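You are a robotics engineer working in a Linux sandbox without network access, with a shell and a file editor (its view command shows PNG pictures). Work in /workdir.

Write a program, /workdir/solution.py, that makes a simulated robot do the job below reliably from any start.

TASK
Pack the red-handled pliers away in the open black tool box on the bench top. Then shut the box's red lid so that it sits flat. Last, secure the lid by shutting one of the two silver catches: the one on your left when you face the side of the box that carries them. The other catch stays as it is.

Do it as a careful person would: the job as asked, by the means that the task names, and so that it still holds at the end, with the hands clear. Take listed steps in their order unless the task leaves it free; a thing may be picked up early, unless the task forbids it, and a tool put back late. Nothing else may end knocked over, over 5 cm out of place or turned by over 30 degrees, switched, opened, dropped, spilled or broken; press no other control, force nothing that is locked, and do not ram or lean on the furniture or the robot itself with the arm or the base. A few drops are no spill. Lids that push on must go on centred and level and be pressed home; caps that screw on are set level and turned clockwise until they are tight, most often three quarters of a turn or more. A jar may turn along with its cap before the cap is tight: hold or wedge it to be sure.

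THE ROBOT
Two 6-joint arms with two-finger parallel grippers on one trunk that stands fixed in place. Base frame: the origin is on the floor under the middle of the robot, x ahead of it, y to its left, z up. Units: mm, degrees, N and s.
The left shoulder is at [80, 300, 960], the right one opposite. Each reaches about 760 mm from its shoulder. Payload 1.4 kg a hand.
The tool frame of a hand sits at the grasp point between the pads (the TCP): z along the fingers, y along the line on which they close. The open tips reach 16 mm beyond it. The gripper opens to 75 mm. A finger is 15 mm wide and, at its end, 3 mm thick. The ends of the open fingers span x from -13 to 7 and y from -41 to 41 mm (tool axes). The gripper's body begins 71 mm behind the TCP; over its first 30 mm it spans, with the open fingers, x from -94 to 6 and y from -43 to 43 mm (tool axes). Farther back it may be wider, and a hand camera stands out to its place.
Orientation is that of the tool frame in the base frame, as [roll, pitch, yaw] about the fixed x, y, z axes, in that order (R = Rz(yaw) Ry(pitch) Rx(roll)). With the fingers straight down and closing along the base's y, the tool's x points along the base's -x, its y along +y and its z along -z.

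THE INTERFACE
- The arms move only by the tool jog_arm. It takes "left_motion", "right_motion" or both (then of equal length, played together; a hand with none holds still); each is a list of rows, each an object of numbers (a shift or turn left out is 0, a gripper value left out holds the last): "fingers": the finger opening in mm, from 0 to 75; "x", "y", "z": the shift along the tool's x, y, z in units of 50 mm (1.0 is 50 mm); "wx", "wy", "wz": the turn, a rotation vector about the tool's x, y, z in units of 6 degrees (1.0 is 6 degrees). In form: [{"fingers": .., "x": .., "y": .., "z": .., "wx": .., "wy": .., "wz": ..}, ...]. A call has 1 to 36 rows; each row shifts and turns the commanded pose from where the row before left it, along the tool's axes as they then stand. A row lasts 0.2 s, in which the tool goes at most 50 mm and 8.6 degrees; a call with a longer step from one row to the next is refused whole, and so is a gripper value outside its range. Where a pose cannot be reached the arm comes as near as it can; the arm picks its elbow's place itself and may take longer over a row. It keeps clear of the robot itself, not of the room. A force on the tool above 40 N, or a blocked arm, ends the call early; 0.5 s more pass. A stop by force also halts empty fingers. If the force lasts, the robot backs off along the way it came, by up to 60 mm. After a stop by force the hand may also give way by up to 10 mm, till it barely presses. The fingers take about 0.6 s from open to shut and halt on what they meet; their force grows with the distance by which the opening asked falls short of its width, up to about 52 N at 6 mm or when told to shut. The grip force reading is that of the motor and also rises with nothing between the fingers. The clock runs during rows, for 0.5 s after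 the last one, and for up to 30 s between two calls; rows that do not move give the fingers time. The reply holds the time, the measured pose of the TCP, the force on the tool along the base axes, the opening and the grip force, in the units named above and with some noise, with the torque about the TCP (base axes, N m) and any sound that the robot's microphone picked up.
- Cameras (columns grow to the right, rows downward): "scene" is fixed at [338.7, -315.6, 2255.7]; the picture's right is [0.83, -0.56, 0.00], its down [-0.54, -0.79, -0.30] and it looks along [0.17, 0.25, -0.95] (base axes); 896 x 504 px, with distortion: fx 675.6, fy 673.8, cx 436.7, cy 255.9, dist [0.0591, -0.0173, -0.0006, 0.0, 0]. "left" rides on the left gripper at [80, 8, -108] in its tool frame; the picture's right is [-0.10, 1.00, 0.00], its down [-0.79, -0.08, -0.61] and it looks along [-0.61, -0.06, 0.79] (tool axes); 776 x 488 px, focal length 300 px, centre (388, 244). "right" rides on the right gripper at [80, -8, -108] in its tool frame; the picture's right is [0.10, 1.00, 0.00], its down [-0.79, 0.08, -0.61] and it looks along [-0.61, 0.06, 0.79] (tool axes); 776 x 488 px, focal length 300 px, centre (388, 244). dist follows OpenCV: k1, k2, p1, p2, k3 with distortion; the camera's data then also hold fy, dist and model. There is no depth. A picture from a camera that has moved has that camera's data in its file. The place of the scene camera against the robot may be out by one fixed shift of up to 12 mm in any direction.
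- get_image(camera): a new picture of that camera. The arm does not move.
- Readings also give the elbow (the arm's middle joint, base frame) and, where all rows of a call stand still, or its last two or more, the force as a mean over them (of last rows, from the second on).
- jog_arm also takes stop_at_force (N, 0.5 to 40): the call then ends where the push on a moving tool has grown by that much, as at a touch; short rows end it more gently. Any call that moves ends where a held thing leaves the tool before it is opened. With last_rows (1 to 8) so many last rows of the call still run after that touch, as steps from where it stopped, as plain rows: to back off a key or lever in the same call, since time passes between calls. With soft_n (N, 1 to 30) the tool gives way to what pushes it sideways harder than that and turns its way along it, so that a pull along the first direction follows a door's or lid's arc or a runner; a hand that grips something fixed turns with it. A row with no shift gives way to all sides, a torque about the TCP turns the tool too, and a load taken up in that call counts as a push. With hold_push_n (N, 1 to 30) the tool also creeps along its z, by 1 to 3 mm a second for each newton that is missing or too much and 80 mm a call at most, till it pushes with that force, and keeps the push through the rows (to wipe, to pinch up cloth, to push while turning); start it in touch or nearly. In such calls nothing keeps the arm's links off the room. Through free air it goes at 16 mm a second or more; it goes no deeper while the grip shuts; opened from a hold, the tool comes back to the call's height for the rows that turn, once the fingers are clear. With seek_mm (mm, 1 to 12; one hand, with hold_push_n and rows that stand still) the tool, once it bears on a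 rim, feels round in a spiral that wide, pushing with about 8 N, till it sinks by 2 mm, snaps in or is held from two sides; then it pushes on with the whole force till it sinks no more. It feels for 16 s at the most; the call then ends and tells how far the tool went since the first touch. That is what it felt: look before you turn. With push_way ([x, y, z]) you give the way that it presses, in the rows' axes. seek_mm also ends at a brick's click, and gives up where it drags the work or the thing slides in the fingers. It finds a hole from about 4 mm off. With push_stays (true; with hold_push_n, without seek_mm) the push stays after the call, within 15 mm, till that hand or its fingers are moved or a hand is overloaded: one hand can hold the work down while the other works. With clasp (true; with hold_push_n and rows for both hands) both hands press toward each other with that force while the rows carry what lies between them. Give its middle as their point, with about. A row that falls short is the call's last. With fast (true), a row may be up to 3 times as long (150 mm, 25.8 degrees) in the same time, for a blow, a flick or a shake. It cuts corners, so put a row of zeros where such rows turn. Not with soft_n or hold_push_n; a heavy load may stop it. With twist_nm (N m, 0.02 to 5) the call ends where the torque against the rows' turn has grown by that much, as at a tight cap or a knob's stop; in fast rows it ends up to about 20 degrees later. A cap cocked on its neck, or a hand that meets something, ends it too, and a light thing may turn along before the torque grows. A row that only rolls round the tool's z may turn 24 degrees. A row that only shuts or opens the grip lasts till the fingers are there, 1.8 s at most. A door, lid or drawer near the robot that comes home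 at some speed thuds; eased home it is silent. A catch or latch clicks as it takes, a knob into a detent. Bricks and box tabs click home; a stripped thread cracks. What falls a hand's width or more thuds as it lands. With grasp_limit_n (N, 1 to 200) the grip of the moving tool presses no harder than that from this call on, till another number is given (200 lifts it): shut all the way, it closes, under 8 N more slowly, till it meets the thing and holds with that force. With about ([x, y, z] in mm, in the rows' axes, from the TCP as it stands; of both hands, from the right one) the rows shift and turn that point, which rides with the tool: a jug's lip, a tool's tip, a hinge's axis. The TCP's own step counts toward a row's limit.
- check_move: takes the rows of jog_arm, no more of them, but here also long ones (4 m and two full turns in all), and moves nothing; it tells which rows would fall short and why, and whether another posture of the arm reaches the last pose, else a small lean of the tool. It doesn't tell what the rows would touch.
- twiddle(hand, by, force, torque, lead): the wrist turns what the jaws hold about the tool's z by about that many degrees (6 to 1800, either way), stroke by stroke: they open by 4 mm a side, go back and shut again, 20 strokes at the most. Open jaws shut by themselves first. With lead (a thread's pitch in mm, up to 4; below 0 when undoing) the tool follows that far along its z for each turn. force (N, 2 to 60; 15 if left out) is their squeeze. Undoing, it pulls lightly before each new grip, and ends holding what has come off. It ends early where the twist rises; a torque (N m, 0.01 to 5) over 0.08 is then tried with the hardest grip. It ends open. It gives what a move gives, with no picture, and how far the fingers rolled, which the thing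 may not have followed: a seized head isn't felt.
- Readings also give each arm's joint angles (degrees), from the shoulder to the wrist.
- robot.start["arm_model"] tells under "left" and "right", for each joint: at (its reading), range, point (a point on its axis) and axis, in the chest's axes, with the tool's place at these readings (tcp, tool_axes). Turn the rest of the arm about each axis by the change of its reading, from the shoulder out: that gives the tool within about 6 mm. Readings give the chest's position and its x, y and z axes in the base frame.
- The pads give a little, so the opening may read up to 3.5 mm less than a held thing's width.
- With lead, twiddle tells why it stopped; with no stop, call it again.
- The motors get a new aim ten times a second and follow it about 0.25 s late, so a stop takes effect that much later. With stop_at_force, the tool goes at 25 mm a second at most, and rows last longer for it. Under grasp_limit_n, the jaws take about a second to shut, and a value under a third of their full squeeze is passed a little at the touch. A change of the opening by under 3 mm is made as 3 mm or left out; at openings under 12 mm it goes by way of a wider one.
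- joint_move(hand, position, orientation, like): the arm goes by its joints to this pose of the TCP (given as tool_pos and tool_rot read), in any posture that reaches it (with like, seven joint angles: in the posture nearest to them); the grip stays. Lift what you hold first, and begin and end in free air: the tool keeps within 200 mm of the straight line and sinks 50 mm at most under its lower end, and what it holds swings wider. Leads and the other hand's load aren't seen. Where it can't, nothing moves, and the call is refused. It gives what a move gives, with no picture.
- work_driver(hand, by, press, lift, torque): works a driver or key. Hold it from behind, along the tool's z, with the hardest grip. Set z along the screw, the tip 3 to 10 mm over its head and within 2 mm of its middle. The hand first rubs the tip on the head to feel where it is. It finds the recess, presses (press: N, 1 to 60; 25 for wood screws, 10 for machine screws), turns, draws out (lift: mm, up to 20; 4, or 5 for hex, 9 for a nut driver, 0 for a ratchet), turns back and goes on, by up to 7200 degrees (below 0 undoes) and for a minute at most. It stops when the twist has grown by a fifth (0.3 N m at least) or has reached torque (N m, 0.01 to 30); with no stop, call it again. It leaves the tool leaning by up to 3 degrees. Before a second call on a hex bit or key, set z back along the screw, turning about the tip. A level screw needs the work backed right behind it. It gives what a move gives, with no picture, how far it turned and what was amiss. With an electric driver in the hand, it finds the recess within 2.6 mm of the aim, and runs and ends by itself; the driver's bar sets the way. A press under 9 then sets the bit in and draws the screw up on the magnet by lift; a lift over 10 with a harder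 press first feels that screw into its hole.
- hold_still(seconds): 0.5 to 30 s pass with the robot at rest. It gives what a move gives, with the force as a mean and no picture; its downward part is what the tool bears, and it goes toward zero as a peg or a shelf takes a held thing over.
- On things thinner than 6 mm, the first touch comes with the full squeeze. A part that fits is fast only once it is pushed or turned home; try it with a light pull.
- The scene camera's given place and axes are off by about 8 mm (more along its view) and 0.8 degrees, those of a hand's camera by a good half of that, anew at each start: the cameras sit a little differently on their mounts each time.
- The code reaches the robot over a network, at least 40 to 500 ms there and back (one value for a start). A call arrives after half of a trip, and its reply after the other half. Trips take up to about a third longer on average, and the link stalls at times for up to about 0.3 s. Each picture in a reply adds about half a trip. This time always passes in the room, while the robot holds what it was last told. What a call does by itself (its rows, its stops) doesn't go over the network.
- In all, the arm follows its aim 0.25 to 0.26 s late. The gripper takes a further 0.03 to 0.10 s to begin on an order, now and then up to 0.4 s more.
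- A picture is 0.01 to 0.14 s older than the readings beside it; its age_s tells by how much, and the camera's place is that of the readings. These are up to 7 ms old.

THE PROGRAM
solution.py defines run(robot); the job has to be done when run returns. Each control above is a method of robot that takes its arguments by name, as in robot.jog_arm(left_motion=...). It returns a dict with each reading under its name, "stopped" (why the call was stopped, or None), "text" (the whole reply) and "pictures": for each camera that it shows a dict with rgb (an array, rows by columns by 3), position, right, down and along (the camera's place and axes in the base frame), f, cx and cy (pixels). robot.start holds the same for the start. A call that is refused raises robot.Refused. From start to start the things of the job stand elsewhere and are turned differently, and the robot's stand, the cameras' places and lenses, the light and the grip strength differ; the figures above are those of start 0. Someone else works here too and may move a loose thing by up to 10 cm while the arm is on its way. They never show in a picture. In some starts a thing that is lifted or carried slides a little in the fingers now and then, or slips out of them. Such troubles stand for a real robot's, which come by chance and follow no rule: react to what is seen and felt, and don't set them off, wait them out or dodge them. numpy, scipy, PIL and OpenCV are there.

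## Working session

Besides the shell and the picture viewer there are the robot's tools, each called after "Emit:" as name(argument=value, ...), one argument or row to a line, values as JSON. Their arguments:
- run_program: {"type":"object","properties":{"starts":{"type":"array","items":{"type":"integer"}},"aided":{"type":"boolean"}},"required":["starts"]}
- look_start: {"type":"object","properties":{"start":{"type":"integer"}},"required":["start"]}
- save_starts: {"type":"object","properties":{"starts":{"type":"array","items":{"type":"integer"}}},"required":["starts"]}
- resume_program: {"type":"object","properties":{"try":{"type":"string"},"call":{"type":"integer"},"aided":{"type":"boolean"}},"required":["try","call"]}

Start 0 reads:
clock: 0.0
left_tool_pos: [393.0, 302.7, 889.9]
left_tool_rot: [179.6, -1.0, 179.9]
left_wrist_force: [-0.5, -0.3, -0.2]
left_moment: [0.01, 0.01, 0.01]
left_width: 74.9
left_grip_force: 0.1
left_joint angles: [-0.2, 26.5, 0.0, 92.6, 61.9, 90.4, -0.3]
left_elbow: [197.9, 301.0, 1195.8]
right_tool_pos: [397.7, -300.0, 884.3]
right_tool_rot: [179.6, 0.2, -180.0]
right_wrist_force: [-0.9, -0.8, 0.7]
right_moment: [0.07, -0.01, 0.01]
right_width: 74.9
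right_grip_force: 0.0
right_joint angles: [-0.2, 26.8, 0.0, 93.3, 59.8, 89.6, -0.2]
right_elbow: [199.0, -300.2, 1196.1]
chest position: [0.1, 0.0, 959.9]
chest axes: [[1.0, 0.0, 0.0], [0.0, 1.0, 0.0], [0.0, 0.0, 1.0]]
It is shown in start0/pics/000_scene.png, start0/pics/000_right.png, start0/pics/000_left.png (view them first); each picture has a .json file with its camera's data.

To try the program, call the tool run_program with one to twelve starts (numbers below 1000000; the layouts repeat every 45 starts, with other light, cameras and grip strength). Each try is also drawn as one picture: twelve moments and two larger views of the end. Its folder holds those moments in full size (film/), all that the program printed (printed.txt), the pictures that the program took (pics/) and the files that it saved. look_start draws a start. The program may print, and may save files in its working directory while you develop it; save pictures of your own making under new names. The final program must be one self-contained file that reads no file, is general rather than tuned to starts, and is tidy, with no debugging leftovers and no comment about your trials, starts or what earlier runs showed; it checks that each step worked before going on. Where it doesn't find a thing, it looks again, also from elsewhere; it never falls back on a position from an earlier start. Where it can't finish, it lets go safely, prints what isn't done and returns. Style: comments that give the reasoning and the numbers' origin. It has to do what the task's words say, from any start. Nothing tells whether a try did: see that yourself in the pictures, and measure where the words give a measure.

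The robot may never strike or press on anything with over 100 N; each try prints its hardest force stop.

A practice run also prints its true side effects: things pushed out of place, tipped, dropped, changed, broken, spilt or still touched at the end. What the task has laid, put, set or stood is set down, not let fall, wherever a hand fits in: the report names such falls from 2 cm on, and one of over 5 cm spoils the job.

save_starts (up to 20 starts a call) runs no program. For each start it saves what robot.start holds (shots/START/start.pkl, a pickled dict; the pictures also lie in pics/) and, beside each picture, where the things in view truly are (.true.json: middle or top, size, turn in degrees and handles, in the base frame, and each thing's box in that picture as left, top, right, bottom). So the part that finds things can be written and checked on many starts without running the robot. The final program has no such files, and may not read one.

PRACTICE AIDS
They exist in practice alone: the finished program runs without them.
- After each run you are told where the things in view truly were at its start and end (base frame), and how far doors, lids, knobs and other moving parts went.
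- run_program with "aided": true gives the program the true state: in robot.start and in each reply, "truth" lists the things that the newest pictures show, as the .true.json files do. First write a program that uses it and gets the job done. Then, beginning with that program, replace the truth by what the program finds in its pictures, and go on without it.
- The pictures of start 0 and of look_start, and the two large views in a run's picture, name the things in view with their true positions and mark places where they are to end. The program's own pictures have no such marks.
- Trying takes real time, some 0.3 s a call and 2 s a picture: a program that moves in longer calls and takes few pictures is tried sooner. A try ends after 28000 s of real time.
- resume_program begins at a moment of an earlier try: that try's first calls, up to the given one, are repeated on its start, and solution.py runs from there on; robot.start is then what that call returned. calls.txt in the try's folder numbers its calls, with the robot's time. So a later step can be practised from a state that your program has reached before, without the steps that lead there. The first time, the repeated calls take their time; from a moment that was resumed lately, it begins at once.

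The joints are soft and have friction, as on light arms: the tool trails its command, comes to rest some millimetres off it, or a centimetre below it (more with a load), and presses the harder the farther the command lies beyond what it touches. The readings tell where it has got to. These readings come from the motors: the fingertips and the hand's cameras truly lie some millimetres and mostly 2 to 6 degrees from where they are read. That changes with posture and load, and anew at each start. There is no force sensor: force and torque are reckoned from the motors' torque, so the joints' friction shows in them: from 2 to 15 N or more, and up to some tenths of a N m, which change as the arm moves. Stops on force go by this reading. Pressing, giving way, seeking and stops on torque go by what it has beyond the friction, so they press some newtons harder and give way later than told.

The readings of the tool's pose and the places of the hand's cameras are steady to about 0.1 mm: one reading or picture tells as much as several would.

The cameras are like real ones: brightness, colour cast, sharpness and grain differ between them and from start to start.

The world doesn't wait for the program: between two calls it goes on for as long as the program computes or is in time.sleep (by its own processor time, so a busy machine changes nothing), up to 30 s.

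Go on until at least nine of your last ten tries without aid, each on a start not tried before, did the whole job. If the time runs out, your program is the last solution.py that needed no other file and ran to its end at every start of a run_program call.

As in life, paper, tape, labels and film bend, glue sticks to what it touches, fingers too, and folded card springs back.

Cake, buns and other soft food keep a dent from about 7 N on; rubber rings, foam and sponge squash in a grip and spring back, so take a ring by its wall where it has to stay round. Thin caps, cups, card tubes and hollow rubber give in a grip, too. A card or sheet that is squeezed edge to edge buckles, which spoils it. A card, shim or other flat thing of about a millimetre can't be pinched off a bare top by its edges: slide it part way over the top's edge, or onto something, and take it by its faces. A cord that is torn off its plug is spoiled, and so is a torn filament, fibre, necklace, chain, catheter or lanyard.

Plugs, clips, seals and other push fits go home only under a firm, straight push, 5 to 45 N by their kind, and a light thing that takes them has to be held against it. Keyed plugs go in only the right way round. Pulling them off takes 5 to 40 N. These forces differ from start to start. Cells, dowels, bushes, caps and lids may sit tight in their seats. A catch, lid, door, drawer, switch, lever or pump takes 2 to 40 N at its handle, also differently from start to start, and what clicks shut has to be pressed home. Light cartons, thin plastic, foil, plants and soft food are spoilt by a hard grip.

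```bash
cd /workdir; ls -laR . | head -50; cat start0/pics/*.json; nproc; free -g; python3 -c "import cv2, scipy, numpy; print(cv2.__version__, scipy.__version__, numpy.__version__)"; python3 --version
```

```text
.:
total 16
drwxr-xr-x  4 agent agent 4096 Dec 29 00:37 .
drwxr-xr-x 22 root  root  4096 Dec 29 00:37 ..
drwxr-xr-x  2 agent agent 4096 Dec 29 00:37 pics
drwxr-xr-x  3 agent agent 4096 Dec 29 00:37 start0

./pics:
total 8
drwxr-xr-x 2 agent agent 4096 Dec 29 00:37 .
drwxr-xr-x 4 agent agent 4096 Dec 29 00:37 ..

./start0:
total 12
drwxr-xr-x 3 agent agent 4096 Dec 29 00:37 .
drwxr-xr-x 4 agent agent 4096 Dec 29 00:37 ..
drwxr-xr-x 2 agent agent 4096 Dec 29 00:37 pics

./start0/pics:
total 1556
drwxr-xr-x 2 agent agent   4096 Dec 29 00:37 .
drwxr-xr-x 3 agent agent   4096 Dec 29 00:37 ..
-rw-r--r-- 1 agent agent    196 Jan  1  1970 000_left.json
-rw-r--r-- 1 agent agent 433779 Jan  1  1970 000_left.png
-rw-r--r-- 1 agent agent    196 Jan  1  1970 000_right.json
-rw-r--r-- 1 agent agent 453488 Jan  1  1970 000_right.png
-rw-r--r-- 1 agent agent    271 Jan  1  1970 000_scene.json
-rw-r--r-- 1 agent agent 681848 Jan  1  1970 000_scene.png
{"position": [314.7, 310.4, 998.5], "right": [0.0972, 0.9952, 0.0045], "down": [0.7974, -0.0806, 0.5981], "along": [0.5956, -0.0546, -0.8014], "f": 300.3, "cx": 388.0, "cy": 244.0, "age_s": 0.032}{"position": [319.1, -307.7, 991.5], "right": [-0.0994, 0.9951, 0.0059], "down": [0.7849, 0.0747, 0.6151], "along": [0.6117, 0.0659, -0.7884], "f": 300.3, "cx": 388.0, "cy": 244.0, "age_s": 0.049}{"position": [338.7, -315.6, 2255.7], "right": [0.8271, -0.562, 0.0], "down": [-0.5354, -0.7879, -0.3042], "along": [0.1709, 0.2516, -0.9526], "f": 675.6, "cx": 436.7, "cy": 255.9, "fy": 673.8, "dist": [0.0591, -0.0173, -0.0006, 0.0, 0], "model":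 "radial", "age_s": 0.09}2
               total        used        free      shared  buff/cache   available
Mem:               3           0           3           0           0           3
Swap:              0           0           0
4.12.0 1.16.1 2.3.5
Python 3.13.15
```

View /workdir/start0/pics/000_scene.png

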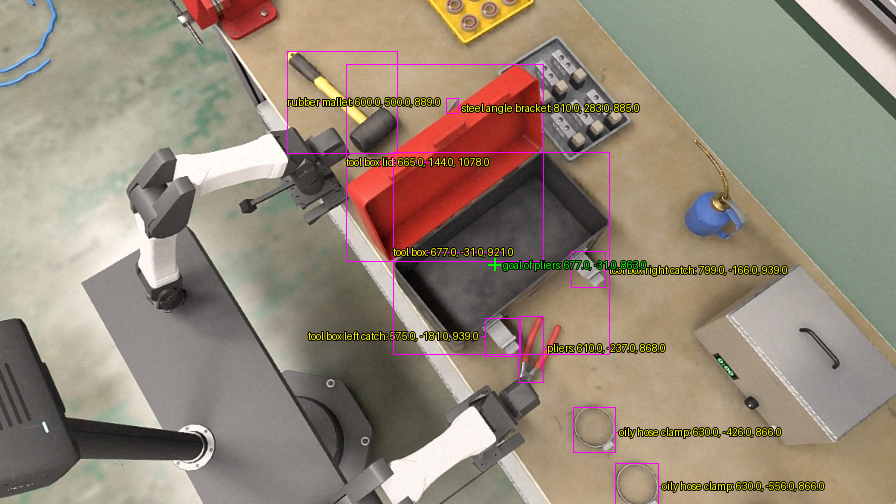

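View /workdir/start0/pics/000_left.png

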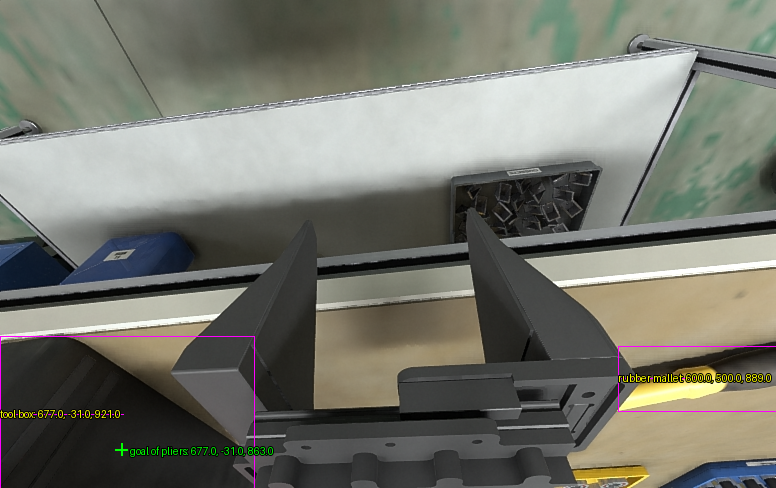

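View /workdir/start0/pics/000_right.png

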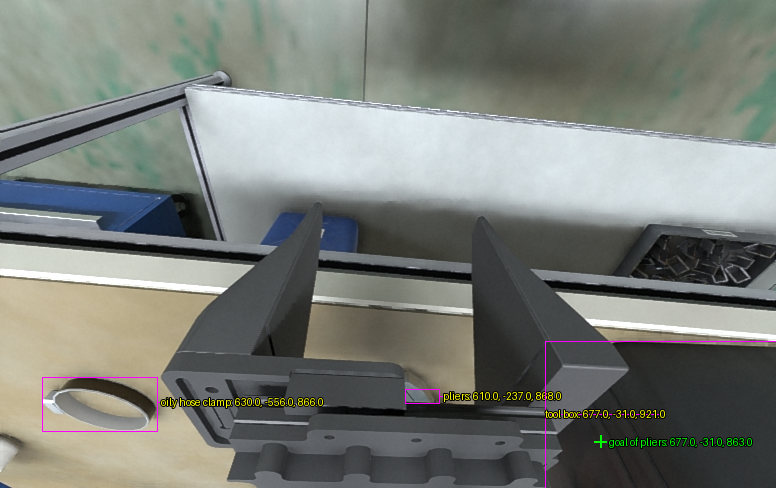

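Emit:
save_starts(
  starts=[0,1,2,3,4,5,6,7,8,9,10,11,12,13,14,15,16,17,18,19],
)

```text
shots/0: start.pkl, pics/000_scene.true.json, pics/000_right.true.json, pics/000_left.true.json
shots/1: start.pkl, pics/000_scene.true.json, pics/000_right.true.json, pics/000_left.true.json
shots/2: start.pkl, pics/000_scene.true.json, pics/000_right.true.json, pics/000_left.true.json
shots/3: start.pkl, pics/000_scene.true.json, pics/000_right.true.json, pics/000_left.true.json
shots/4: start.pkl, pics/000_scene.true.json, pics/000_right.true.json, pics/000_left.true.json
shots/5: start.pkl, pics/000_scene.true.json, pics/000_right.true.json, pics/000_left.true.json
shots/6: start.pkl, pics/000_scene.true.json, pics/000_right.true.json, pics/000_left.true.json
shots/7: start.pkl, pics/000_scene.true.json, pics/000_right.true.json, pics/000_left.true.json
shots/8: start.pkl, pics/000_scene.true.json, pics/000_right.true.json, pics/000_left.true.json
shots/9: start.pkl, pics/000_scene.true.json, pics/000_right.true.json, pics/000_left.true.json
shots/10: start.pkl, pics/000_scene.true.json, pics/000_right.true.json, pics/000_left.true.json
shots/11: start.pkl, pics/000_scene.true.json, pics/000_right.true.json, pics/000_left.true.json
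shots/12: start.pkl, pics/000_scene.true.json, pics/000_right.true.json, pics/000_left.true.json
shots/13: start.pkl, pics/000_scene.true.json, pics/000_right.true.json, pics/000_left.true.json
shots/14: start.pkl, pics/000_scene.true.json, pics/000_right.true.json, pics/000_left.true.json
shots/15: start.pkl, pics/000_scene.true.json, pics/000_right.true.json, pics/000_left.true.json
shots/16: start.pkl, pics/000_scene.true.json, pics/000_right.true.json, pics/000_left.true.json
shots/17: start.pkl, pics/000_scene.true.json, pics/000_right.true.json, pics/000_left.true.json
shots/18: start.pkl, pics/000_scene.true.json, pics/000_right.true.json, pics/000_left.true.json
shots/19: start.pkl, pics/000_scene.true.json, pics/000_right.true.json, pics/000_left.true.json
```

```bash
cd /workdir; ls shots/0 shots/0/pics; python3 -m json.tool shots/0/pics/000_scene.true.json | tr -d ' \n' | sed 's/},{/},\n{/g'; echo; python3 -c "
import pickle
s=pickle.load(open('shots/0/start.pkl','rb'))
for k,v in s.items():
    if k=='pictures':
        for c,p in v.items(): print(c,{a:(b if a!='rgb' else b.shape) for a,b in p.items()})
    else: print(k,repr(v))
"
```

```text
shots/0:
pics
start.pkl

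shots/0/pics:
000_left.json
000_left.png
000_left.true.json
000_right.json
000_right.png
000_right.true.json
000_scene.json
000_scene.png
000_scene.true.json
{"time_s":0.0,"things":[{"name":"pliers","centre":[610.0,-237.0,868.0],"size":[173.0,40.0,16.0],"yaw":-150.0,"tilt":1,"foot_top_z":[858.0,877.0],"handles":[[649.0,-223.0,867.0]],"box":[519,316,543,382]},
{"name":"toolbox","top":[677.0,-31.0,863.0],"size":[380.0,188.0],"yaw":4.0},
{"name":"toolboxlid","centre":[665.0,144.0,1078.0],"handles":[[662.0,188.0,1062.0],[665.0,140.0,1193.0]],"moves":"turns","axis":[-1.0,-0.07,0.0],"pivot":[670.0,75.0,983.0],"now":105.0,"shut_open":[0.0,105.0],"box":[346,64,543,261]},
{"name":"toolboxleftcatch","centre":[575.0,-181.0,939.0],"handles":[[577.0,-208.0,936.0]],"moves":"turns","axis":[1.0,0.07,0.0],"pivot":[573.0,-147.0,951.0],"now":90.0,"shut_open":[0.0,90.0],"box":[485,318,520,356]},
{"name":"rubbermallet","centre":[600.0,500.0,889.0],"size":[319.0,101.0,58.0],"yaw":-80.0,"tilt":0,"foot_top_z":[860.0,918.0],"handles":[[582.0,599.0,875.0]],"box":[287,51,397,153]},
{"name":"oilyhoseclamp","centre":[630.0,-426.0,866.0],"size":[85.0,88.0,12.0],"yaw":0.0,"tilt":0,"foot_top_z":[860.0,872.0],"box":[573,407,615,452]},
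{"name":"oilyhoseclamp","centre":[630.0,-556.0,866.0],"size":[85.0,88.0,12.0],"yaw":0.0,"tilt":0,"foot_top_z":[860.0,872.0],"box":[615,463,658,511]},
{"name":"toolbox","centre":[677.0,-31.0,921.0],"size":[400.0,208.0,123.0],"yaw":4.0,"tilt":0,"foot_top_z":[860.0,983.0],"box":[393,152,609,354]},
{"name":"steelanglebracket","centre":[810.0,283.0,885.0],"size":[70.0,40.0,50.0],"yaw":-70.0,"tilt":0,"foot_top_z":[860.0,910.0],"box":[446,98,458,113]},
{"name":"toolboxrightcatch","centre":[799.0,-166.0,939.0],"handles":[[801.0,-192.0,936.0]],"moves":"turns","axis":[1.0,0.07,0.0],"pivot":[796.0,-131.0,951.0],"now":90.0,"shut_open":[0.0,90.0],"box":[571,251,605,287]}]}
stopped None
text 'clock: 0.0\nleft_tool_pos: [393.0, 302.7, 889.9]\nleft_tool_rot: [179.6, -1.0, 179.9]\nleft_wrist_force: [-0.5, -0.3, -0.2]\nleft_moment: [0.01, 0.01, 0.01]\nleft_width: 74.9\nleft_grip_force: 0.1\nleft_joint angles: [-0.2, 26.5, 0.0, 92.6, 61.9, 90.4, -0.3]\nleft_elbow: [197.9, 301.0, 1195.8]\nright_tool_pos: [397.7, -300.0, 884.3]\nright_tool_rot: [179.6, 0.2, -180.0]\nright_wrist_force: [-0.9, -0.8, 0.7]\nright_moment: [0.07, -0.01, 0.01]\nright_width: 74.9\nright_grip_force: 0.0\nright_joint angles: [-0.2, 26.8, 0.0, 93.3, 59.8, 89.6, -0.2]\nright_elbow: [199.0, -300.2, 1196.1]\nchest position: [0.1, 0.0, 959.9]\nchest axes: [[1.0, 0.0, 0.0], [0.0, 1.0, 0.0], [0.0, 0.0, 1.0]]'
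clock 0.0
left_tool_pos [393.0, 302.7, 889.9]
left_tool_rot [179.6, -1.0, 179.9]
left_wrist_force [-0.5, -0.3, -0.2]
left_moment [0.01, 0.01, 0.01]
left_width 74.9
left_grip_force 0.1
left_joint angles [-0.2, 26.5, 0.0, 92.6, 61.9, 90.4, -0.3]
left_elbow [197.9, 301.0, 1195.8]
right_tool_pos [397.7, -300.0, 884.3]
right_tool_rot [179.6, 0.2, -180.0]
right_wrist_force [-0.9, -0.8, 0.7]
right_moment [0.07, -0.01, 0.01]
right_width 74.9
right_grip_force 0.0
right_joint angles [-0.2, 26.8, 0.0, 93.3, 59.8, 89.6, -0.2]
right_elbow [199.0, -300.2, 1196.1]
chest position [0.1, 0.0, 959.9]
chest axes [[1.0, 0.0, 0.0], [0.0, 1.0, 0.0], [0.0, 0.0, 1.0]]
scene {'position': array([ 338.7, -315.6, 2255.7]), 'right': array([ 0.8271, -0.562 ,  0.    ]), 'down': array([-0.5354, -0.7879, -0.3042]), 'along': array([ 0.1709,  0.2516, -0.9526]), 'f': 675.6, 'cx': 436.7, 'cy': 255.9, 'fy': 673.8, 'dist': array([ 0.0591, -0.0173, -0.0006,  0.    ,  0.    ]), 'model': 'radial', 'age_s': 0.09, 'rgb': (504, 896, 3)}
right {'position': array([ 319.1, -307.7,  991.5]), 'right': array([-0.0994,  0.9951,  0.0059]), 'down': array([0.7849, 0.0747, 0.6151]), 'along': array([ 0.6117,  0.0659, -0.7884]), 'f': 300.3, 'cx': 388.0, 'cy': 244.0, 'age_s': 0.049, 'rgb': (488, 776, 3)}
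left {'position': array([314.7, 310.4, 998.5]), 'right': array([0.0972, 0.9952, 0.0045]), 'down': array([ 0.7974, -0.0806,  0.5981]), 'along': array([ 0.5956, -0.0546, -0.8014]), 'f': 300.3, 'cx': 388.0, 'cy': 244.0, 'age_s': 0.032, 'rgb': (488, 776, 3)}
arm_model {'left': {'at': [-0.23, 26.5, 0.0, 92.62, 61.86, 90.4, -0.28], 'range': [[-148.0, 173.0], [-88.0, 118.0], [0.0, 0.0], [2.0, 175.0], [-88.0, 88.0], [2.0, 178.0], [-118.0, 118.0]], 'point': [[60.0, 300.0, -40.9], [80.0, 300.1, 0.0], [80.0, 300.1, 0.0], [197.8, 300.5, 236.3], [441.0, 301.5, 169.5], [479.2, 301.7, 94.8], [439.2, 301.8, 60.2]], 'axis': [[0.0, 0.0, -1.0], [-0.004, 1.0, 0.0], [0.0, 0.0, 0.0], [-0.004, 1.0, 0.0], [-0.004, 1.0, 0.0], [0.9998, 0.004, -0.0171], [0.0171, -0.0069, 0.9998]], 'slides': [False, False, False, False, False, False, False], 'tcp': [392.9, 302.7, -70.0], 'tool_axes': [[-0.9999, 0.001, 0.0171], [0.0011, 1.0, 0.0069], [-0.0171, 0.0069, -0.9998]]}, 'right': {'at': [-0.19, 26.81, 0.0, 93.27, 59.76, 89.62, -0.21], 'range': [[-148.0, 173.0], [-88.0, 118.0], [0.0, 0.0], [2.0, 175.0], [-88.0, 88.0], [2.0, 178.0], [-118.0, 118.0]], 'point': [[60.0, -300.0, -40.9], [80.0, -300.0, 0.0], [80.0, -300.0, 0.0], [199.1, -300.4, 235.6], [441.2, -301.2, 164.8], [480.9, -301.4, 90.9], [441.5, -301.0, 55.5]], 'axis': [[0.0, 0.0, 1.0], [0.0033, 1.0, 0.0], [0.0, 0.0, 0.0], [0.0033, 1.0, 0.0], [0.0033, 1.0, 0.0], [-1.0, 0.0033, -0.0029], [0.0029, 0.0067, -1.0]], 'slides': [False, False, False, False, False, False, False], 'tcp': [397.8, -300.2, -75.7], 'tool_axes': [[-1.0, -0.0004, -0.0029], [-0.0004, 1.0, 0.0066], [0.0029, 0.0067, -1.0]]}}
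```

```bash
cd /workdir; cat > summ.py <<'E'
import json,sys,glob,os,pickle
for s in sorted(int(os.path.basename(d)) for d in glob.glob('shots/*')):
    t=json.load(open(f'shots/{s}/pics/000_scene.true.json'))['things']
    st=pickle.load(open(f'shots/{s}/start.pkl','rb'))
    print('==',s, 'L',st['left_tool_pos'],'R',st['right_tool_pos'],'chest',st['chest position'],'cam',st['pictures']['scene']['position'],st['pictures']['scene']['f'],st['pictures']['scene']['rgb'].shape)
    for x in t:
        n=x['name']
        if n=='pliers': print('  pl',x['centre'],x['size'],x['yaw'],x['foot_top_z'],x['handles'])
        elif n=='tool box' and 'centre' in x: print('  box',x['centre'],x['size'],x['yaw'],x['foot_top_z'])
        elif n=='tool box lid': print('  lid',x['centre'],x['handles'],x['pivot'],x['now'],x['shut_open'])
        elif 'catch' in n: print('  ',n,x['centre'],x['handles'],x['pivot'],x['now'],x['shut_open'])
    print('   others',[(x['name'],x.get('centre')) for x in t if 'tool box' not in x['name'] and x['name']!='pliers'])
E
python3 summ.py
python3 -c "
import cv2,numpy as np
for k in range(0,20,4):
    ims=[cv2.imread(f'shots/{s}/pics/000_scene.png') for s in range(k,k+4)]
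    ims=[cv2.resize(i,(896,504)) for i in ims]
    cv2.imwrite(f'pics/m{k}.png',np.vstack([np.hstack(ims[:2]),np.hstack(ims[2:])]))
"
```

```text
== 0 L [393.0, 302.7, 889.9] R [397.7, -300.0, 884.3] chest [0.1, 0.0, 959.9] cam [ 338.7 -315.6 2255.7] 675.6 (504, 896, 3)
  pl [610.0, -237.0, 868.0] [173.0, 40.0, 16.0] -150.0 [858.0, 877.0] [[649.0, -223.0, 867.0]]
  lid [665.0, 144.0, 1078.0] [[662.0, 188.0, 1062.0], [665.0, 140.0, 1193.0]] [670.0, 75.0, 983.0] 105.0 [0.0, 105.0]
   tool box left catch [575.0, -181.0, 939.0] [[577.0, -208.0, 936.0]] [573.0, -147.0, 951.0] 90.0 [0.0, 90.0]
  box [677.0, -31.0, 921.0] [400.0, 208.0, 123.0] 4.0 [860.0, 983.0]
   tool box right catch [799.0, -166.0, 939.0] [[801.0, -192.0, 936.0]] [796.0, -131.0, 951.0] 90.0 [0.0, 90.0]
   others [('rubber mallet', [600.0, 500.0, 889.0]), ('oily hose clamp', [630.0, -426.0, 866.0]), ('oily hose clamp', [630.0, -556.0, 866.0]), ('steel angle bracket', [810.0, 283.0, 885.0])]
== 1 L [305.1, 299.8, 885.0] R [398.3, -303.2, 884.5] chest [0.2, -0.0, 959.9] cam [ 413.5  -75.4 1980. ] 575.8 (504, 896, 3)
  pl [684.0, -76.0, 868.0] [173.0, 40.0, 16.0] 1.0 [858.0, 877.0] [[644.0, -69.0, 867.0]]
  lid [701.0, 338.0, 1078.0] [[699.0, 383.0, 1062.0], [701.0, 334.0, 1193.0]] [704.0, 269.0, 983.0] 105.0 [0.0, 105.0]
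   tool box left catch [602.0, 15.0, 939.0] [[603.0, -11.0, 936.0]] [601.0, 50.0, 951.0] 90.0 [0.0, 90.0]
  box [708.0, 163.0, 921.0] [400.0, 208.0, 123.0] 2.0 [860.0, 983.0]
   others [('oily hose clamp', [630.0, -376.0, 866.0]), ('oily hose clamp', [630.0, -506.0, 866.0]), ('rubber mallet', [600.0, 550.0, 889.0])]
== 2 L [398.9, 298.0, 885.2] R [397.7, -300.8, 884.4] chest [0.1, -0.0, 959.9] cam [ 344.5 -111.6 1938.4] 670.9 (504, 896, 3)
  pl [691.0, -287.0, 868.0] [173.0, 40.0, 16.0] -6.0 [858.0, 877.0] [[652.0, -275.0, 867.0]]
  lid [663.0, 130.0, 1078.0] [[655.0, 174.0, 1062.0], [663.0, 126.0, 1193.0]] [674.0, 61.0, 983.0] 105.0 [0.0, 105.0]
   tool box left catch [605.0, -203.0, 939.0] [[610.0, -228.0, 936.0]] [600.0, -168.0, 951.0] 90.0 [0.0, 90.0]
  box [692.0, -43.0, 921.0] [400.0, 208.0, 123.0] 10.0 [860.0, 983.0]
   others [('rubber mallet', [650.0, 350.0, 889.0]), ('oily hose clamp', [680.0, -576.0, 866.0]), ('vice screw bar', [465.0, 700.0, 906.0]), ('vice jaw', [540.0, 700.0, 930.0])]
== 3 L [302.9, 300.2, 889.6] R [397.0, -302.9, 884.1] chest [0.2, 0.0, 959.9] cam [ 637.5   -2.1 2026.5] 675.6 (504, 896, 3)
  pl [578.0, -325.0, 868.0] [173.0, 40.0, 16.0] 29.0 [858.0, 877.0] [[539.0, -338.0, 867.0]]
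  lid [704.0, 294.0, 1078.0] [[713.0, 337.0, 1062.0], [703.0, 289.0, 1193.0]] [690.0, 226.0, 983.0] 105.0 [0.0, 105.0]
   tool box left catch [529.0, 5.0, 939.0] [[524.0, -21.0, 936.0]] [536.0, 39.0, 951.0] 90.0 [0.0, 90.0]
  box [668.0, 122.0, 921.0] [400.0, 208.0, 123.0] -12.0 [860.0, 983.0]
   tool box right catch [748.0, -41.0, 939.0] [[743.0, -66.0, 936.0]] [756.0, -7.0, 951.0] 90.0 [0.0, 90.0]
   others [('oily hose clamp', [630.0, -476.0, 866.0]), ('rubber mallet', [600.0, 450.0, 889.0]), ('oily hose clamp', [630.0, -606.0, 866.0])]
== 4 L [397.9, 300.5, 885.6] R [397.4, -298.6, 884.2] chest [0.1, 0.1, 959.8] cam [ 239.9 -137.1 2274.5] 675.6 (504, 896, 3)
  pl [736.0, -249.0, 868.0] [173.0, 40.0, 16.0] 96.0 [858.0, 877.0] [[733.0, -290.0, 867.0]]
  lid [660.0, 156.0, 1078.0] [[660.0, 201.0, 1062.0], [660.0, 152.0, 1193.0]] [660.0, 87.0, 983.0] 105.0 [0.0, 105.0]
   tool box left catch [548.0, -162.0, 939.0] [[548.0, -188.0, 936.0]] [548.0, -127.0, 951.0] 90.0 [0.0, 90.0]
  box [660.0, -19.0, 921.0] [400.0, 208.0, 123.0] 0.0 [860.0, 983.0]
   tool box right catch [772.0, -162.0, 939.0] [[772.0, -188.0, 936.0]] [772.0, -127.0, 951.0] 90.0 [0.0, 90.0]
   others [('rubber mallet', [600.0, 300.0, 889.0]), ('vice screw bar', [415.0, 650.0, 906.0]), ('vice jaw', [490.0, 650.0, 930.0]), ('oily hose clamp', [630.0, -626.0, 866.0]), ('steel angle bracket', [810.0, 301.0, 885.0])]
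== 5 L [305.9, 302.1, 884.5] R [397.2, -301.9, 884.1] chest [-0.1, 0.0, 960.0] cam [ 242.   -34.2 2318. ] 675.6 (504, 896, 3)
  pl [605.0, -219.0, 868.0] [173.0, 40.0, 16.0] 60.0 [858.0, 877.0] [[579.0, -250.0, 867.0]]
  lid [731.0, 225.0, 1078.0] [[745.0, 267.0, 1062.0], [730.0, 220.0, 1193.0]] [709.0, 159.0, 983.0] 105.0 [0.0, 105.0]
   tool box left catch [525.0, -43.0, 939.0] [[517.0, -67.0, 936.0]] [536.0, -9.0, 951.0] 90.0 [0.0, 90.0]
   tool box right catch [737.0, -113.0, 939.0] [[729.0, -138.0, 936.0]] [748.0, -80.0, 951.0] 90.0 [0.0, 90.0]
  box [676.0, 58.0, 921.0] [400.0, 208.0, 123.0] -18.0 [860.0, 983.0]
   others [('oily hose clamp', [630.0, -376.0, 866.0]), ('oily hose clamp', [630.0, -506.0, 866.0]), ('rubber mallet', [600.0, 550.0, 889.0]), ('greasy bearing', [550.0, -650.0, 866.0]), ('greasy bearing', [550.0, -710.0, 866.0])]
== 6 L [306.7, 301.9, 884.3] R [397.1, -301.9, 884.4] chest [0.1, 0.0, 960.2] cam [ 695.5   86.  2026.7] 675.6 (504, 896, 3)
  pl [634.0, -146.0, 868.0] [173.0, 40.0, 16.0] -62.0 [858.0, 877.0] [[622.0, -107.0, 867.0]]
  lid [738.0, 257.0, 1078.0] [[743.0, 301.0, 1062.0], [738.0, 252.0, 1193.0]] [731.0, 187.0, 983.0] 105.0 [0.0, 105.0]
   tool box left catch [594.0, -49.0, 939.0] [[591.0, -75.0, 936.0]] [597.0, -14.0, 951.0] 90.0 [0.0, 90.0]
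   others [('oily hose clamp', [680.0, -476.0, 866.0]), ('rubber mallet', [650.0, 450.0, 889.0]), ('oily hose clamp', [680.0, -606.0, 866.0])]
== 7 L [398.2, 299.5, 884.9] R [395.7, -299.0, 884.1] chest [0.2, 0.0, 960.0] cam [ 313.9  -15.2 1949.9] 666.1 (504, 896, 3)
  pl [759.0, -294.0, 868.0] [173.0, 40.0, 16.0] 150.0 [858.0, 877.0] [[790.0, -321.0, 867.0]]
  lid [746.0, 239.0, 1078.0] [[753.0, 283.0, 1062.0], [745.0, 235.0, 1193.0]] [734.0, 170.0, 983.0] 105.0 [0.0, 105.0]
   tool box left catch [583.0, -57.0, 939.0] [[579.0, -83.0, 936.0]] [589.0, -22.0, 951.0] 90.0 [0.0, 90.0]
  box [717.0, 66.0, 921.0] [400.0, 208.0, 123.0] -9.0 [860.0, 983.0]
   others [('rubber mallet', [600.0, 400.0, 889.0]), ('oily hose clamp', [630.0, -526.0, 866.0]), ('oily hose clamp', [630.0, -656.0, 866.0])]
== 8 L [306.3, 300.0, 885.2] R [398.0, -298.6, 884.3] chest [-0.0, -0.1, 960.0] cam [ 503.5   89.1 1997.8] 668.4 (504, 896, 3)
  pl [748.0, -181.0, 868.0] [173.0, 40.0, 16.0] -82.0 [858.0, 877.0] [[750.0, -140.0, 867.0]]
  lid [693.0, 327.0, 1078.0] [[692.0, 372.0, 1062.0], [693.0, 323.0, 1193.0]] [694.0, 258.0, 983.0] 105.0 [0.0, 105.0]
   tool box left catch [589.0, 6.0, 939.0] [[589.0, -20.0, 936.0]] [588.0, 41.0, 951.0] 90.0 [0.0, 90.0]
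  box [697.0, 152.0, 921.0] [400.0, 208.0, 123.0] 1.0 [860.0, 983.0]
   others [('oily hose clamp', [680.0, -426.0, 866.0]), ('rubber mallet', [650.0, 500.0, 889.0]), ('oily hose clamp', [680.0, -556.0, 866.0]), ('greasy bearing', [600.0, -700.0, 866.0])]
== 9 L [302.9, 299.9, 892.9] R [398.1, -299.8, 884.5] chest [0.0, 0.0, 960.0] cam [ 498.6 -187.  2010.5] 586.9 (504, 896, 3)
  pl [591.0, -258.0, 868.0] [173.0, 40.0, 16.0] -106.0 [858.0, 877.0] [[610.0, -221.0, 867.0]]
  lid [645.0, 245.0, 1078.0] [[639.0, 289.0, 1062.0], [645.0, 241.0, 1193.0]] [654.0, 176.0, 983.0] 105.0 [0.0, 105.0]
   tool box left catch [574.0, -85.0, 939.0] [[577.0, -111.0, 936.0]] [570.0, -50.0, 951.0] 90.0 [0.0, 90.0]
  box [667.0, 71.0, 921.0] [400.0, 208.0, 123.0] 7.0 [860.0, 983.0]
   others [('oily hose clamp', [630.0, -426.0, 866.0]), ('rubber mallet', [600.0, 500.0, 889.0]), ('oily hose clamp', [630.0, -556.0, 866.0])]
== 10 L [306.2, 299.8, 885.3] R [398.6, -302.4, 884.5] chest [0.2, -0.1, 959.8] cam [ 621.4   37.6 2041. ] 501.0 (504, 896, 3)
  pl [708.0, -305.0, 868.0] [173.0, 40.0, 16.0] -65.0 [858.0, 877.0] [[698.0, -265.0, 867.0]]
  lid [710.0, 302.0, 1078.0] [[710.0, 347.0, 1062.0], [710.0, 298.0, 1193.0]] [710.0, 233.0, 983.0] 105.0 [0.0, 105.0]
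   tool box left catch [598.0, -16.0, 939.0] [[598.0, -42.0, 936.0]] [598.0, 19.0, 951.0] 90.0 [0.0, 90.0]
  box [710.0, 127.0, 921.0] [400.0, 208.0, 123.0] 0.0 [860.0, 983.0]
   others [('oily hose clamp', [680.0, -476.0, 866.0]), ('rubber mallet', [650.0, 450.0, 889.0]), ('oily hose clamp', [680.0, -606.0, 866.0])]
== 11 L [397.7, 302.7, 884.7] R [396.3, -299.9, 884.0] chest [0.1, -0.1, 960.2] cam [ 760.7  -34.8 1961.3] 675.6 (504, 896, 3)
  pl [594.0, -200.0, 868.0] [173.0, 40.0, 16.0] -58.0 [858.0, 877.0] [[579.0, -162.0, 867.0]]
  lid [685.0, 221.0, 1078.0] [[685.0, 266.0, 1062.0], [685.0, 217.0, 1193.0]] [685.0, 152.0, 983.0] 105.0 [0.0, 105.0]
   tool box left catch [573.0, -97.0, 939.0] [[573.0, -123.0, 936.0]] [573.0, -62.0, 951.0] 90.0 [0.0, 90.0]
  box [685.0, 46.0, 921.0] [400.0, 208.0, 123.0] 0.0 [860.0, 983.0]
   others [('rubber mallet', [650.0, 500.0, 889.0]), ('oily hose clamp', [680.0, -426.0, 866.0]), ('oily hose clamp', [680.0, -556.0, 866.0]), ('greasy bearing', [600.0, -700.0, 866.0])]
== 12 L [306.2, 297.8, 884.4] R [396.5, -299.3, 884.2] chest [0.1, 0.1, 960.0] cam [ 415.5   41.  1984.1] 675.6 (504, 896, 3)
  pl [640.0, -130.0, 868.0] [173.0, 40.0, 16.0] -17.0 [858.0, 877.0] [[603.0, -110.0, 867.0]]
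  lid [683.0, 319.0, 1078.0] [[682.0, 364.0, 1062.0], [683.0, 315.0, 1193.0]] [683.0, 250.0, 983.0] 105.0 [0.0, 105.0]
   tool box left catch [573.0, 0.0, 939.0] [[573.0, -26.0, 936.0]] [573.0, 35.0, 951.0] 90.0 [0.0, 90.0]
  box [684.0, 144.0, 921.0] [400.0, 208.0, 123.0] 0.0 [860.0, 983.0]
   others [('oily hose clamp', [630.0, -426.0, 866.0]), ('rubber mallet', [600.0, 500.0, 889.0]), ('oily hose clamp', [630.0, -556.0, 866.0]), ('greasy bearing', [550.0, -700.0, 866.0])]
== 13 L [305.8, 298.2, 885.5] R [398.0, -300.3, 884.9] chest [-0.0, -0.3, 960.3] cam [ 326.7 -133.3 1944.7] 472.7 (504, 896, 3)
  pl [660.0, -186.0, 868.0] [173.0, 40.0, 16.0] -150.0 [858.0, 877.0] [[699.0, -172.0, 867.0]]
  lid [657.0, 362.0, 1078.0] [[658.0, 407.0, 1062.0], [657.0, 358.0, 1193.0]] [655.0, 293.0, 983.0] 105.0 [0.0, 105.0]
   tool box left catch [536.0, 47.0, 939.0] [[535.0, 21.0, 936.0]] [537.0, 82.0, 951.0] 90.0 [0.0, 90.0]
  box [652.0, 187.0, 921.0] [400.0, 208.0, 123.0] -2.0 [860.0, 983.0]
   others [('oily hose clamp', [630.0, -376.0, 866.0]), ('oily hose clamp', [630.0, -506.0, 866.0]), ('rubber mallet', [600.0, 550.0, 889.0])]
== 14 L [398.0, 299.9, 884.9] R [394.4, -300.5, 884.8] chest [-0.2, 0.1, 960.0] cam [ 384.8 -220.7 1938. ] 474.7 (504, 896, 3)
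  pl [585.0, -245.0, 868.0] [173.0, 40.0, 16.0] -61.0 [858.0, 877.0] [[572.0, -206.0, 867.0]]
  lid [717.0, 239.0, 1078.0] [[716.0, 284.0, 1062.0], [718.0, 235.0, 1193.0]] [720.0, 170.0, 983.0] 105.0 [0.0, 105.0]
   tool box left catch [616.0, -82.0, 939.0] [[616.0, -109.0, 936.0]] [614.0, -48.0, 951.0] 90.0 [0.0, 90.0]
  box [723.0, 64.0, 921.0] [400.0, 208.0, 123.0] 2.0 [860.0, 983.0]
   others [('rubber mallet', [650.0, 500.0, 889.0]), ('oily hose clamp', [680.0, -426.0, 866.0]), ('oily hose clamp', [680.0, -556.0, 866.0])]
== 15 L [397.4, 297.8, 885.8] R [398.9, -299.8, 884.3] chest [0.0, 0.0, 960.0] cam [ 842.5  -74.1 1955.8] 652.2 (504, 896, 3)
  pl [670.0, -211.0, 868.0] [173.0, 40.0, 16.0] -120.0 [858.0, 877.0] [[697.0, -180.0, 867.0]]
  lid [710.0, 173.0, 1078.0] [[710.0, 218.0, 1062.0], [710.0, 169.0, 1193.0]] [710.0, 104.0, 983.0] 105.0 [0.0, 105.0]
   tool box left catch [598.0, -145.0, 939.0] [[598.0, -171.0, 936.0]] [598.0, -110.0, 951.0] 90.0 [0.0, 90.0]
  box [710.0, -2.0, 921.0] [400.0, 208.0, 123.0] 0.0 [860.0, 983.0]
   others [('rubber mallet', [650.0, 450.0, 889.0]), ('oily hose clamp', [680.0, -476.0, 866.0]), ('oily hose clamp', [680.0, -606.0, 866.0])]
== 16 L [397.3, 299.6, 884.0] R [309.9, -554.1, 886.6] chest [0.0, -0.0, 960.0] cam [ 799.9 -209.1 2064.8] 675.6 (504, 896, 3)
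  pl [578.0, -380.0, 868.0] [173.0, 40.0, 16.0] -1.0 [858.0, 877.0] [[538.0, -371.0, 867.0]]
  lid [753.0, 143.0, 1078.0] [[773.0, 183.0, 1062.0], [751.0, 139.0, 1193.0]] [722.0, 81.0, 983.0] 105.0 [0.0, 105.0]
   tool box left catch [511.0, -92.0, 939.0] [[499.0, -116.0, 936.0]] [527.0, -61.0, 951.0] 90.0 [0.0, 90.0]
  box [675.0, -14.0, 921.0] [400.0, 208.0, 123.0] -26.0 [860.0, 983.0]
   others [('rubber mallet', [600.0, 450.0, 889.0]), ('greasy bearing', [550.0, -750.0, 866.0]), ('oily hose clamp', [630.0, -606.0, 866.0]), ('oily hose clamp', [630.0, -476.0, 866.0]), ('greasy bearing', [550.0, -810.0, 866.0]), ('steel angle bracket', [810.0, 360.0, 885.0])]
== 17 L [394.1, 299.2, 888.7] R [397.6, -301.3, 883.3] chest [0.1, -0.1, 959.9] cam [ 821.9 -267.  1957.7] 538.9 (504, 896, 3)
  pl [745.0, -241.0, 868.0] [173.0, 40.0, 16.0] 46.0 [858.0, 877.0] [[711.0, -264.0, 867.0]]
  lid [746.0, 328.0, 1078.0] [[759.0, 370.0, 1062.0], [745.0, 323.0, 1193.0]] [726.0, 261.0, 983.0] 105.0 [0.0, 105.0]
   tool box left catch [545.0, 57.0, 939.0] [[537.0, 32.0, 936.0]] [555.0, 90.0, 951.0] 90.0 [0.0, 90.0]
  box [694.0, 160.0, 921.0] [400.0, 208.0, 123.0] -17.0 [860.0, 983.0]
   others [('oily hose clamp', [680.0, -376.0, 866.0]), ('rubber mallet', [650.0, 550.0, 889.0]), ('oily hose clamp', [680.0, -506.0, 866.0])]
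== 18 L [398.6, 302.7, 885.6] R [398.2, -301.2, 884.5] chest [0.0, -0.0, 960.2] cam [ 262.1   -2.3 1980.1] 583.4 (504, 896, 3)
  pl [685.0, -256.0, 868.0] [173.0, 40.0, 16.0] -80.0 [858.0, 877.0] [[685.0, -215.0, 867.0]]
  lid [771.0, 217.0, 1078.0] [[794.0, 255.0, 1062.0], [769.0, 213.0, 1193.0]] [735.0, 157.0, 983.0] 105.0 [0.0, 105.0]
   tool box left catch [512.0, 1.0, 939.0] [[498.0, -22.0, 936.0]] [529.0, 31.0, 951.0] 90.0 [0.0, 90.0]
   tool box right catch [704.0, -114.0, 939.0] [[691.0, -137.0, 936.0]] [722.0, -84.0, 951.0] 90.0 [0.0, 90.0]
  box [681.0, 66.0, 921.0] [400.0, 208.0, 123.0] -31.0 [860.0, 983.0]
   others [('rubber mallet', [650.0, 500.0, 889.0]), ('oily hose clamp', [680.0, -426.0, 866.0]), ('oily hose clamp', [680.0, -556.0, 866.0]), ('greasy bearing', [600.0, -700.0, 866.0])]
== 19 L [305.5, 300.4, 884.4] R [397.5, -297.7, 884.5] chest [-0.2, 0.1, 960.0] cam [ 644.1  -97.8 2012.1] 601.3 (504, 896, 3)
  pl [759.0, -187.0, 868.0] [173.0, 40.0, 16.0] 122.0 [858.0, 877.0] [[774.0, -226.0, 867.0]]
  lid [617.0, 294.0, 1078.0] [[601.0, 335.0, 1062.0], [619.0, 290.0, 1193.0]] [643.0, 229.0, 983.0] 105.0 [0.0, 105.0]
   tool box left catch [630.0, -43.0, 939.0] [[640.0, -67.0, 936.0]] [618.0, -11.0, 951.0] 90.0 [0.0, 90.0]
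  box [682.0, 131.0, 921.0] [400.0, 208.0, 123.0] 22.0 [860.0, 983.0]
   others [('oily hose clamp', [630.0, -376.0, 866.0]), ('oily hose clamp', [630.0, -506.0, 866.0]), ('rubber mallet', [600.0, 550.0, 889.0])]
```

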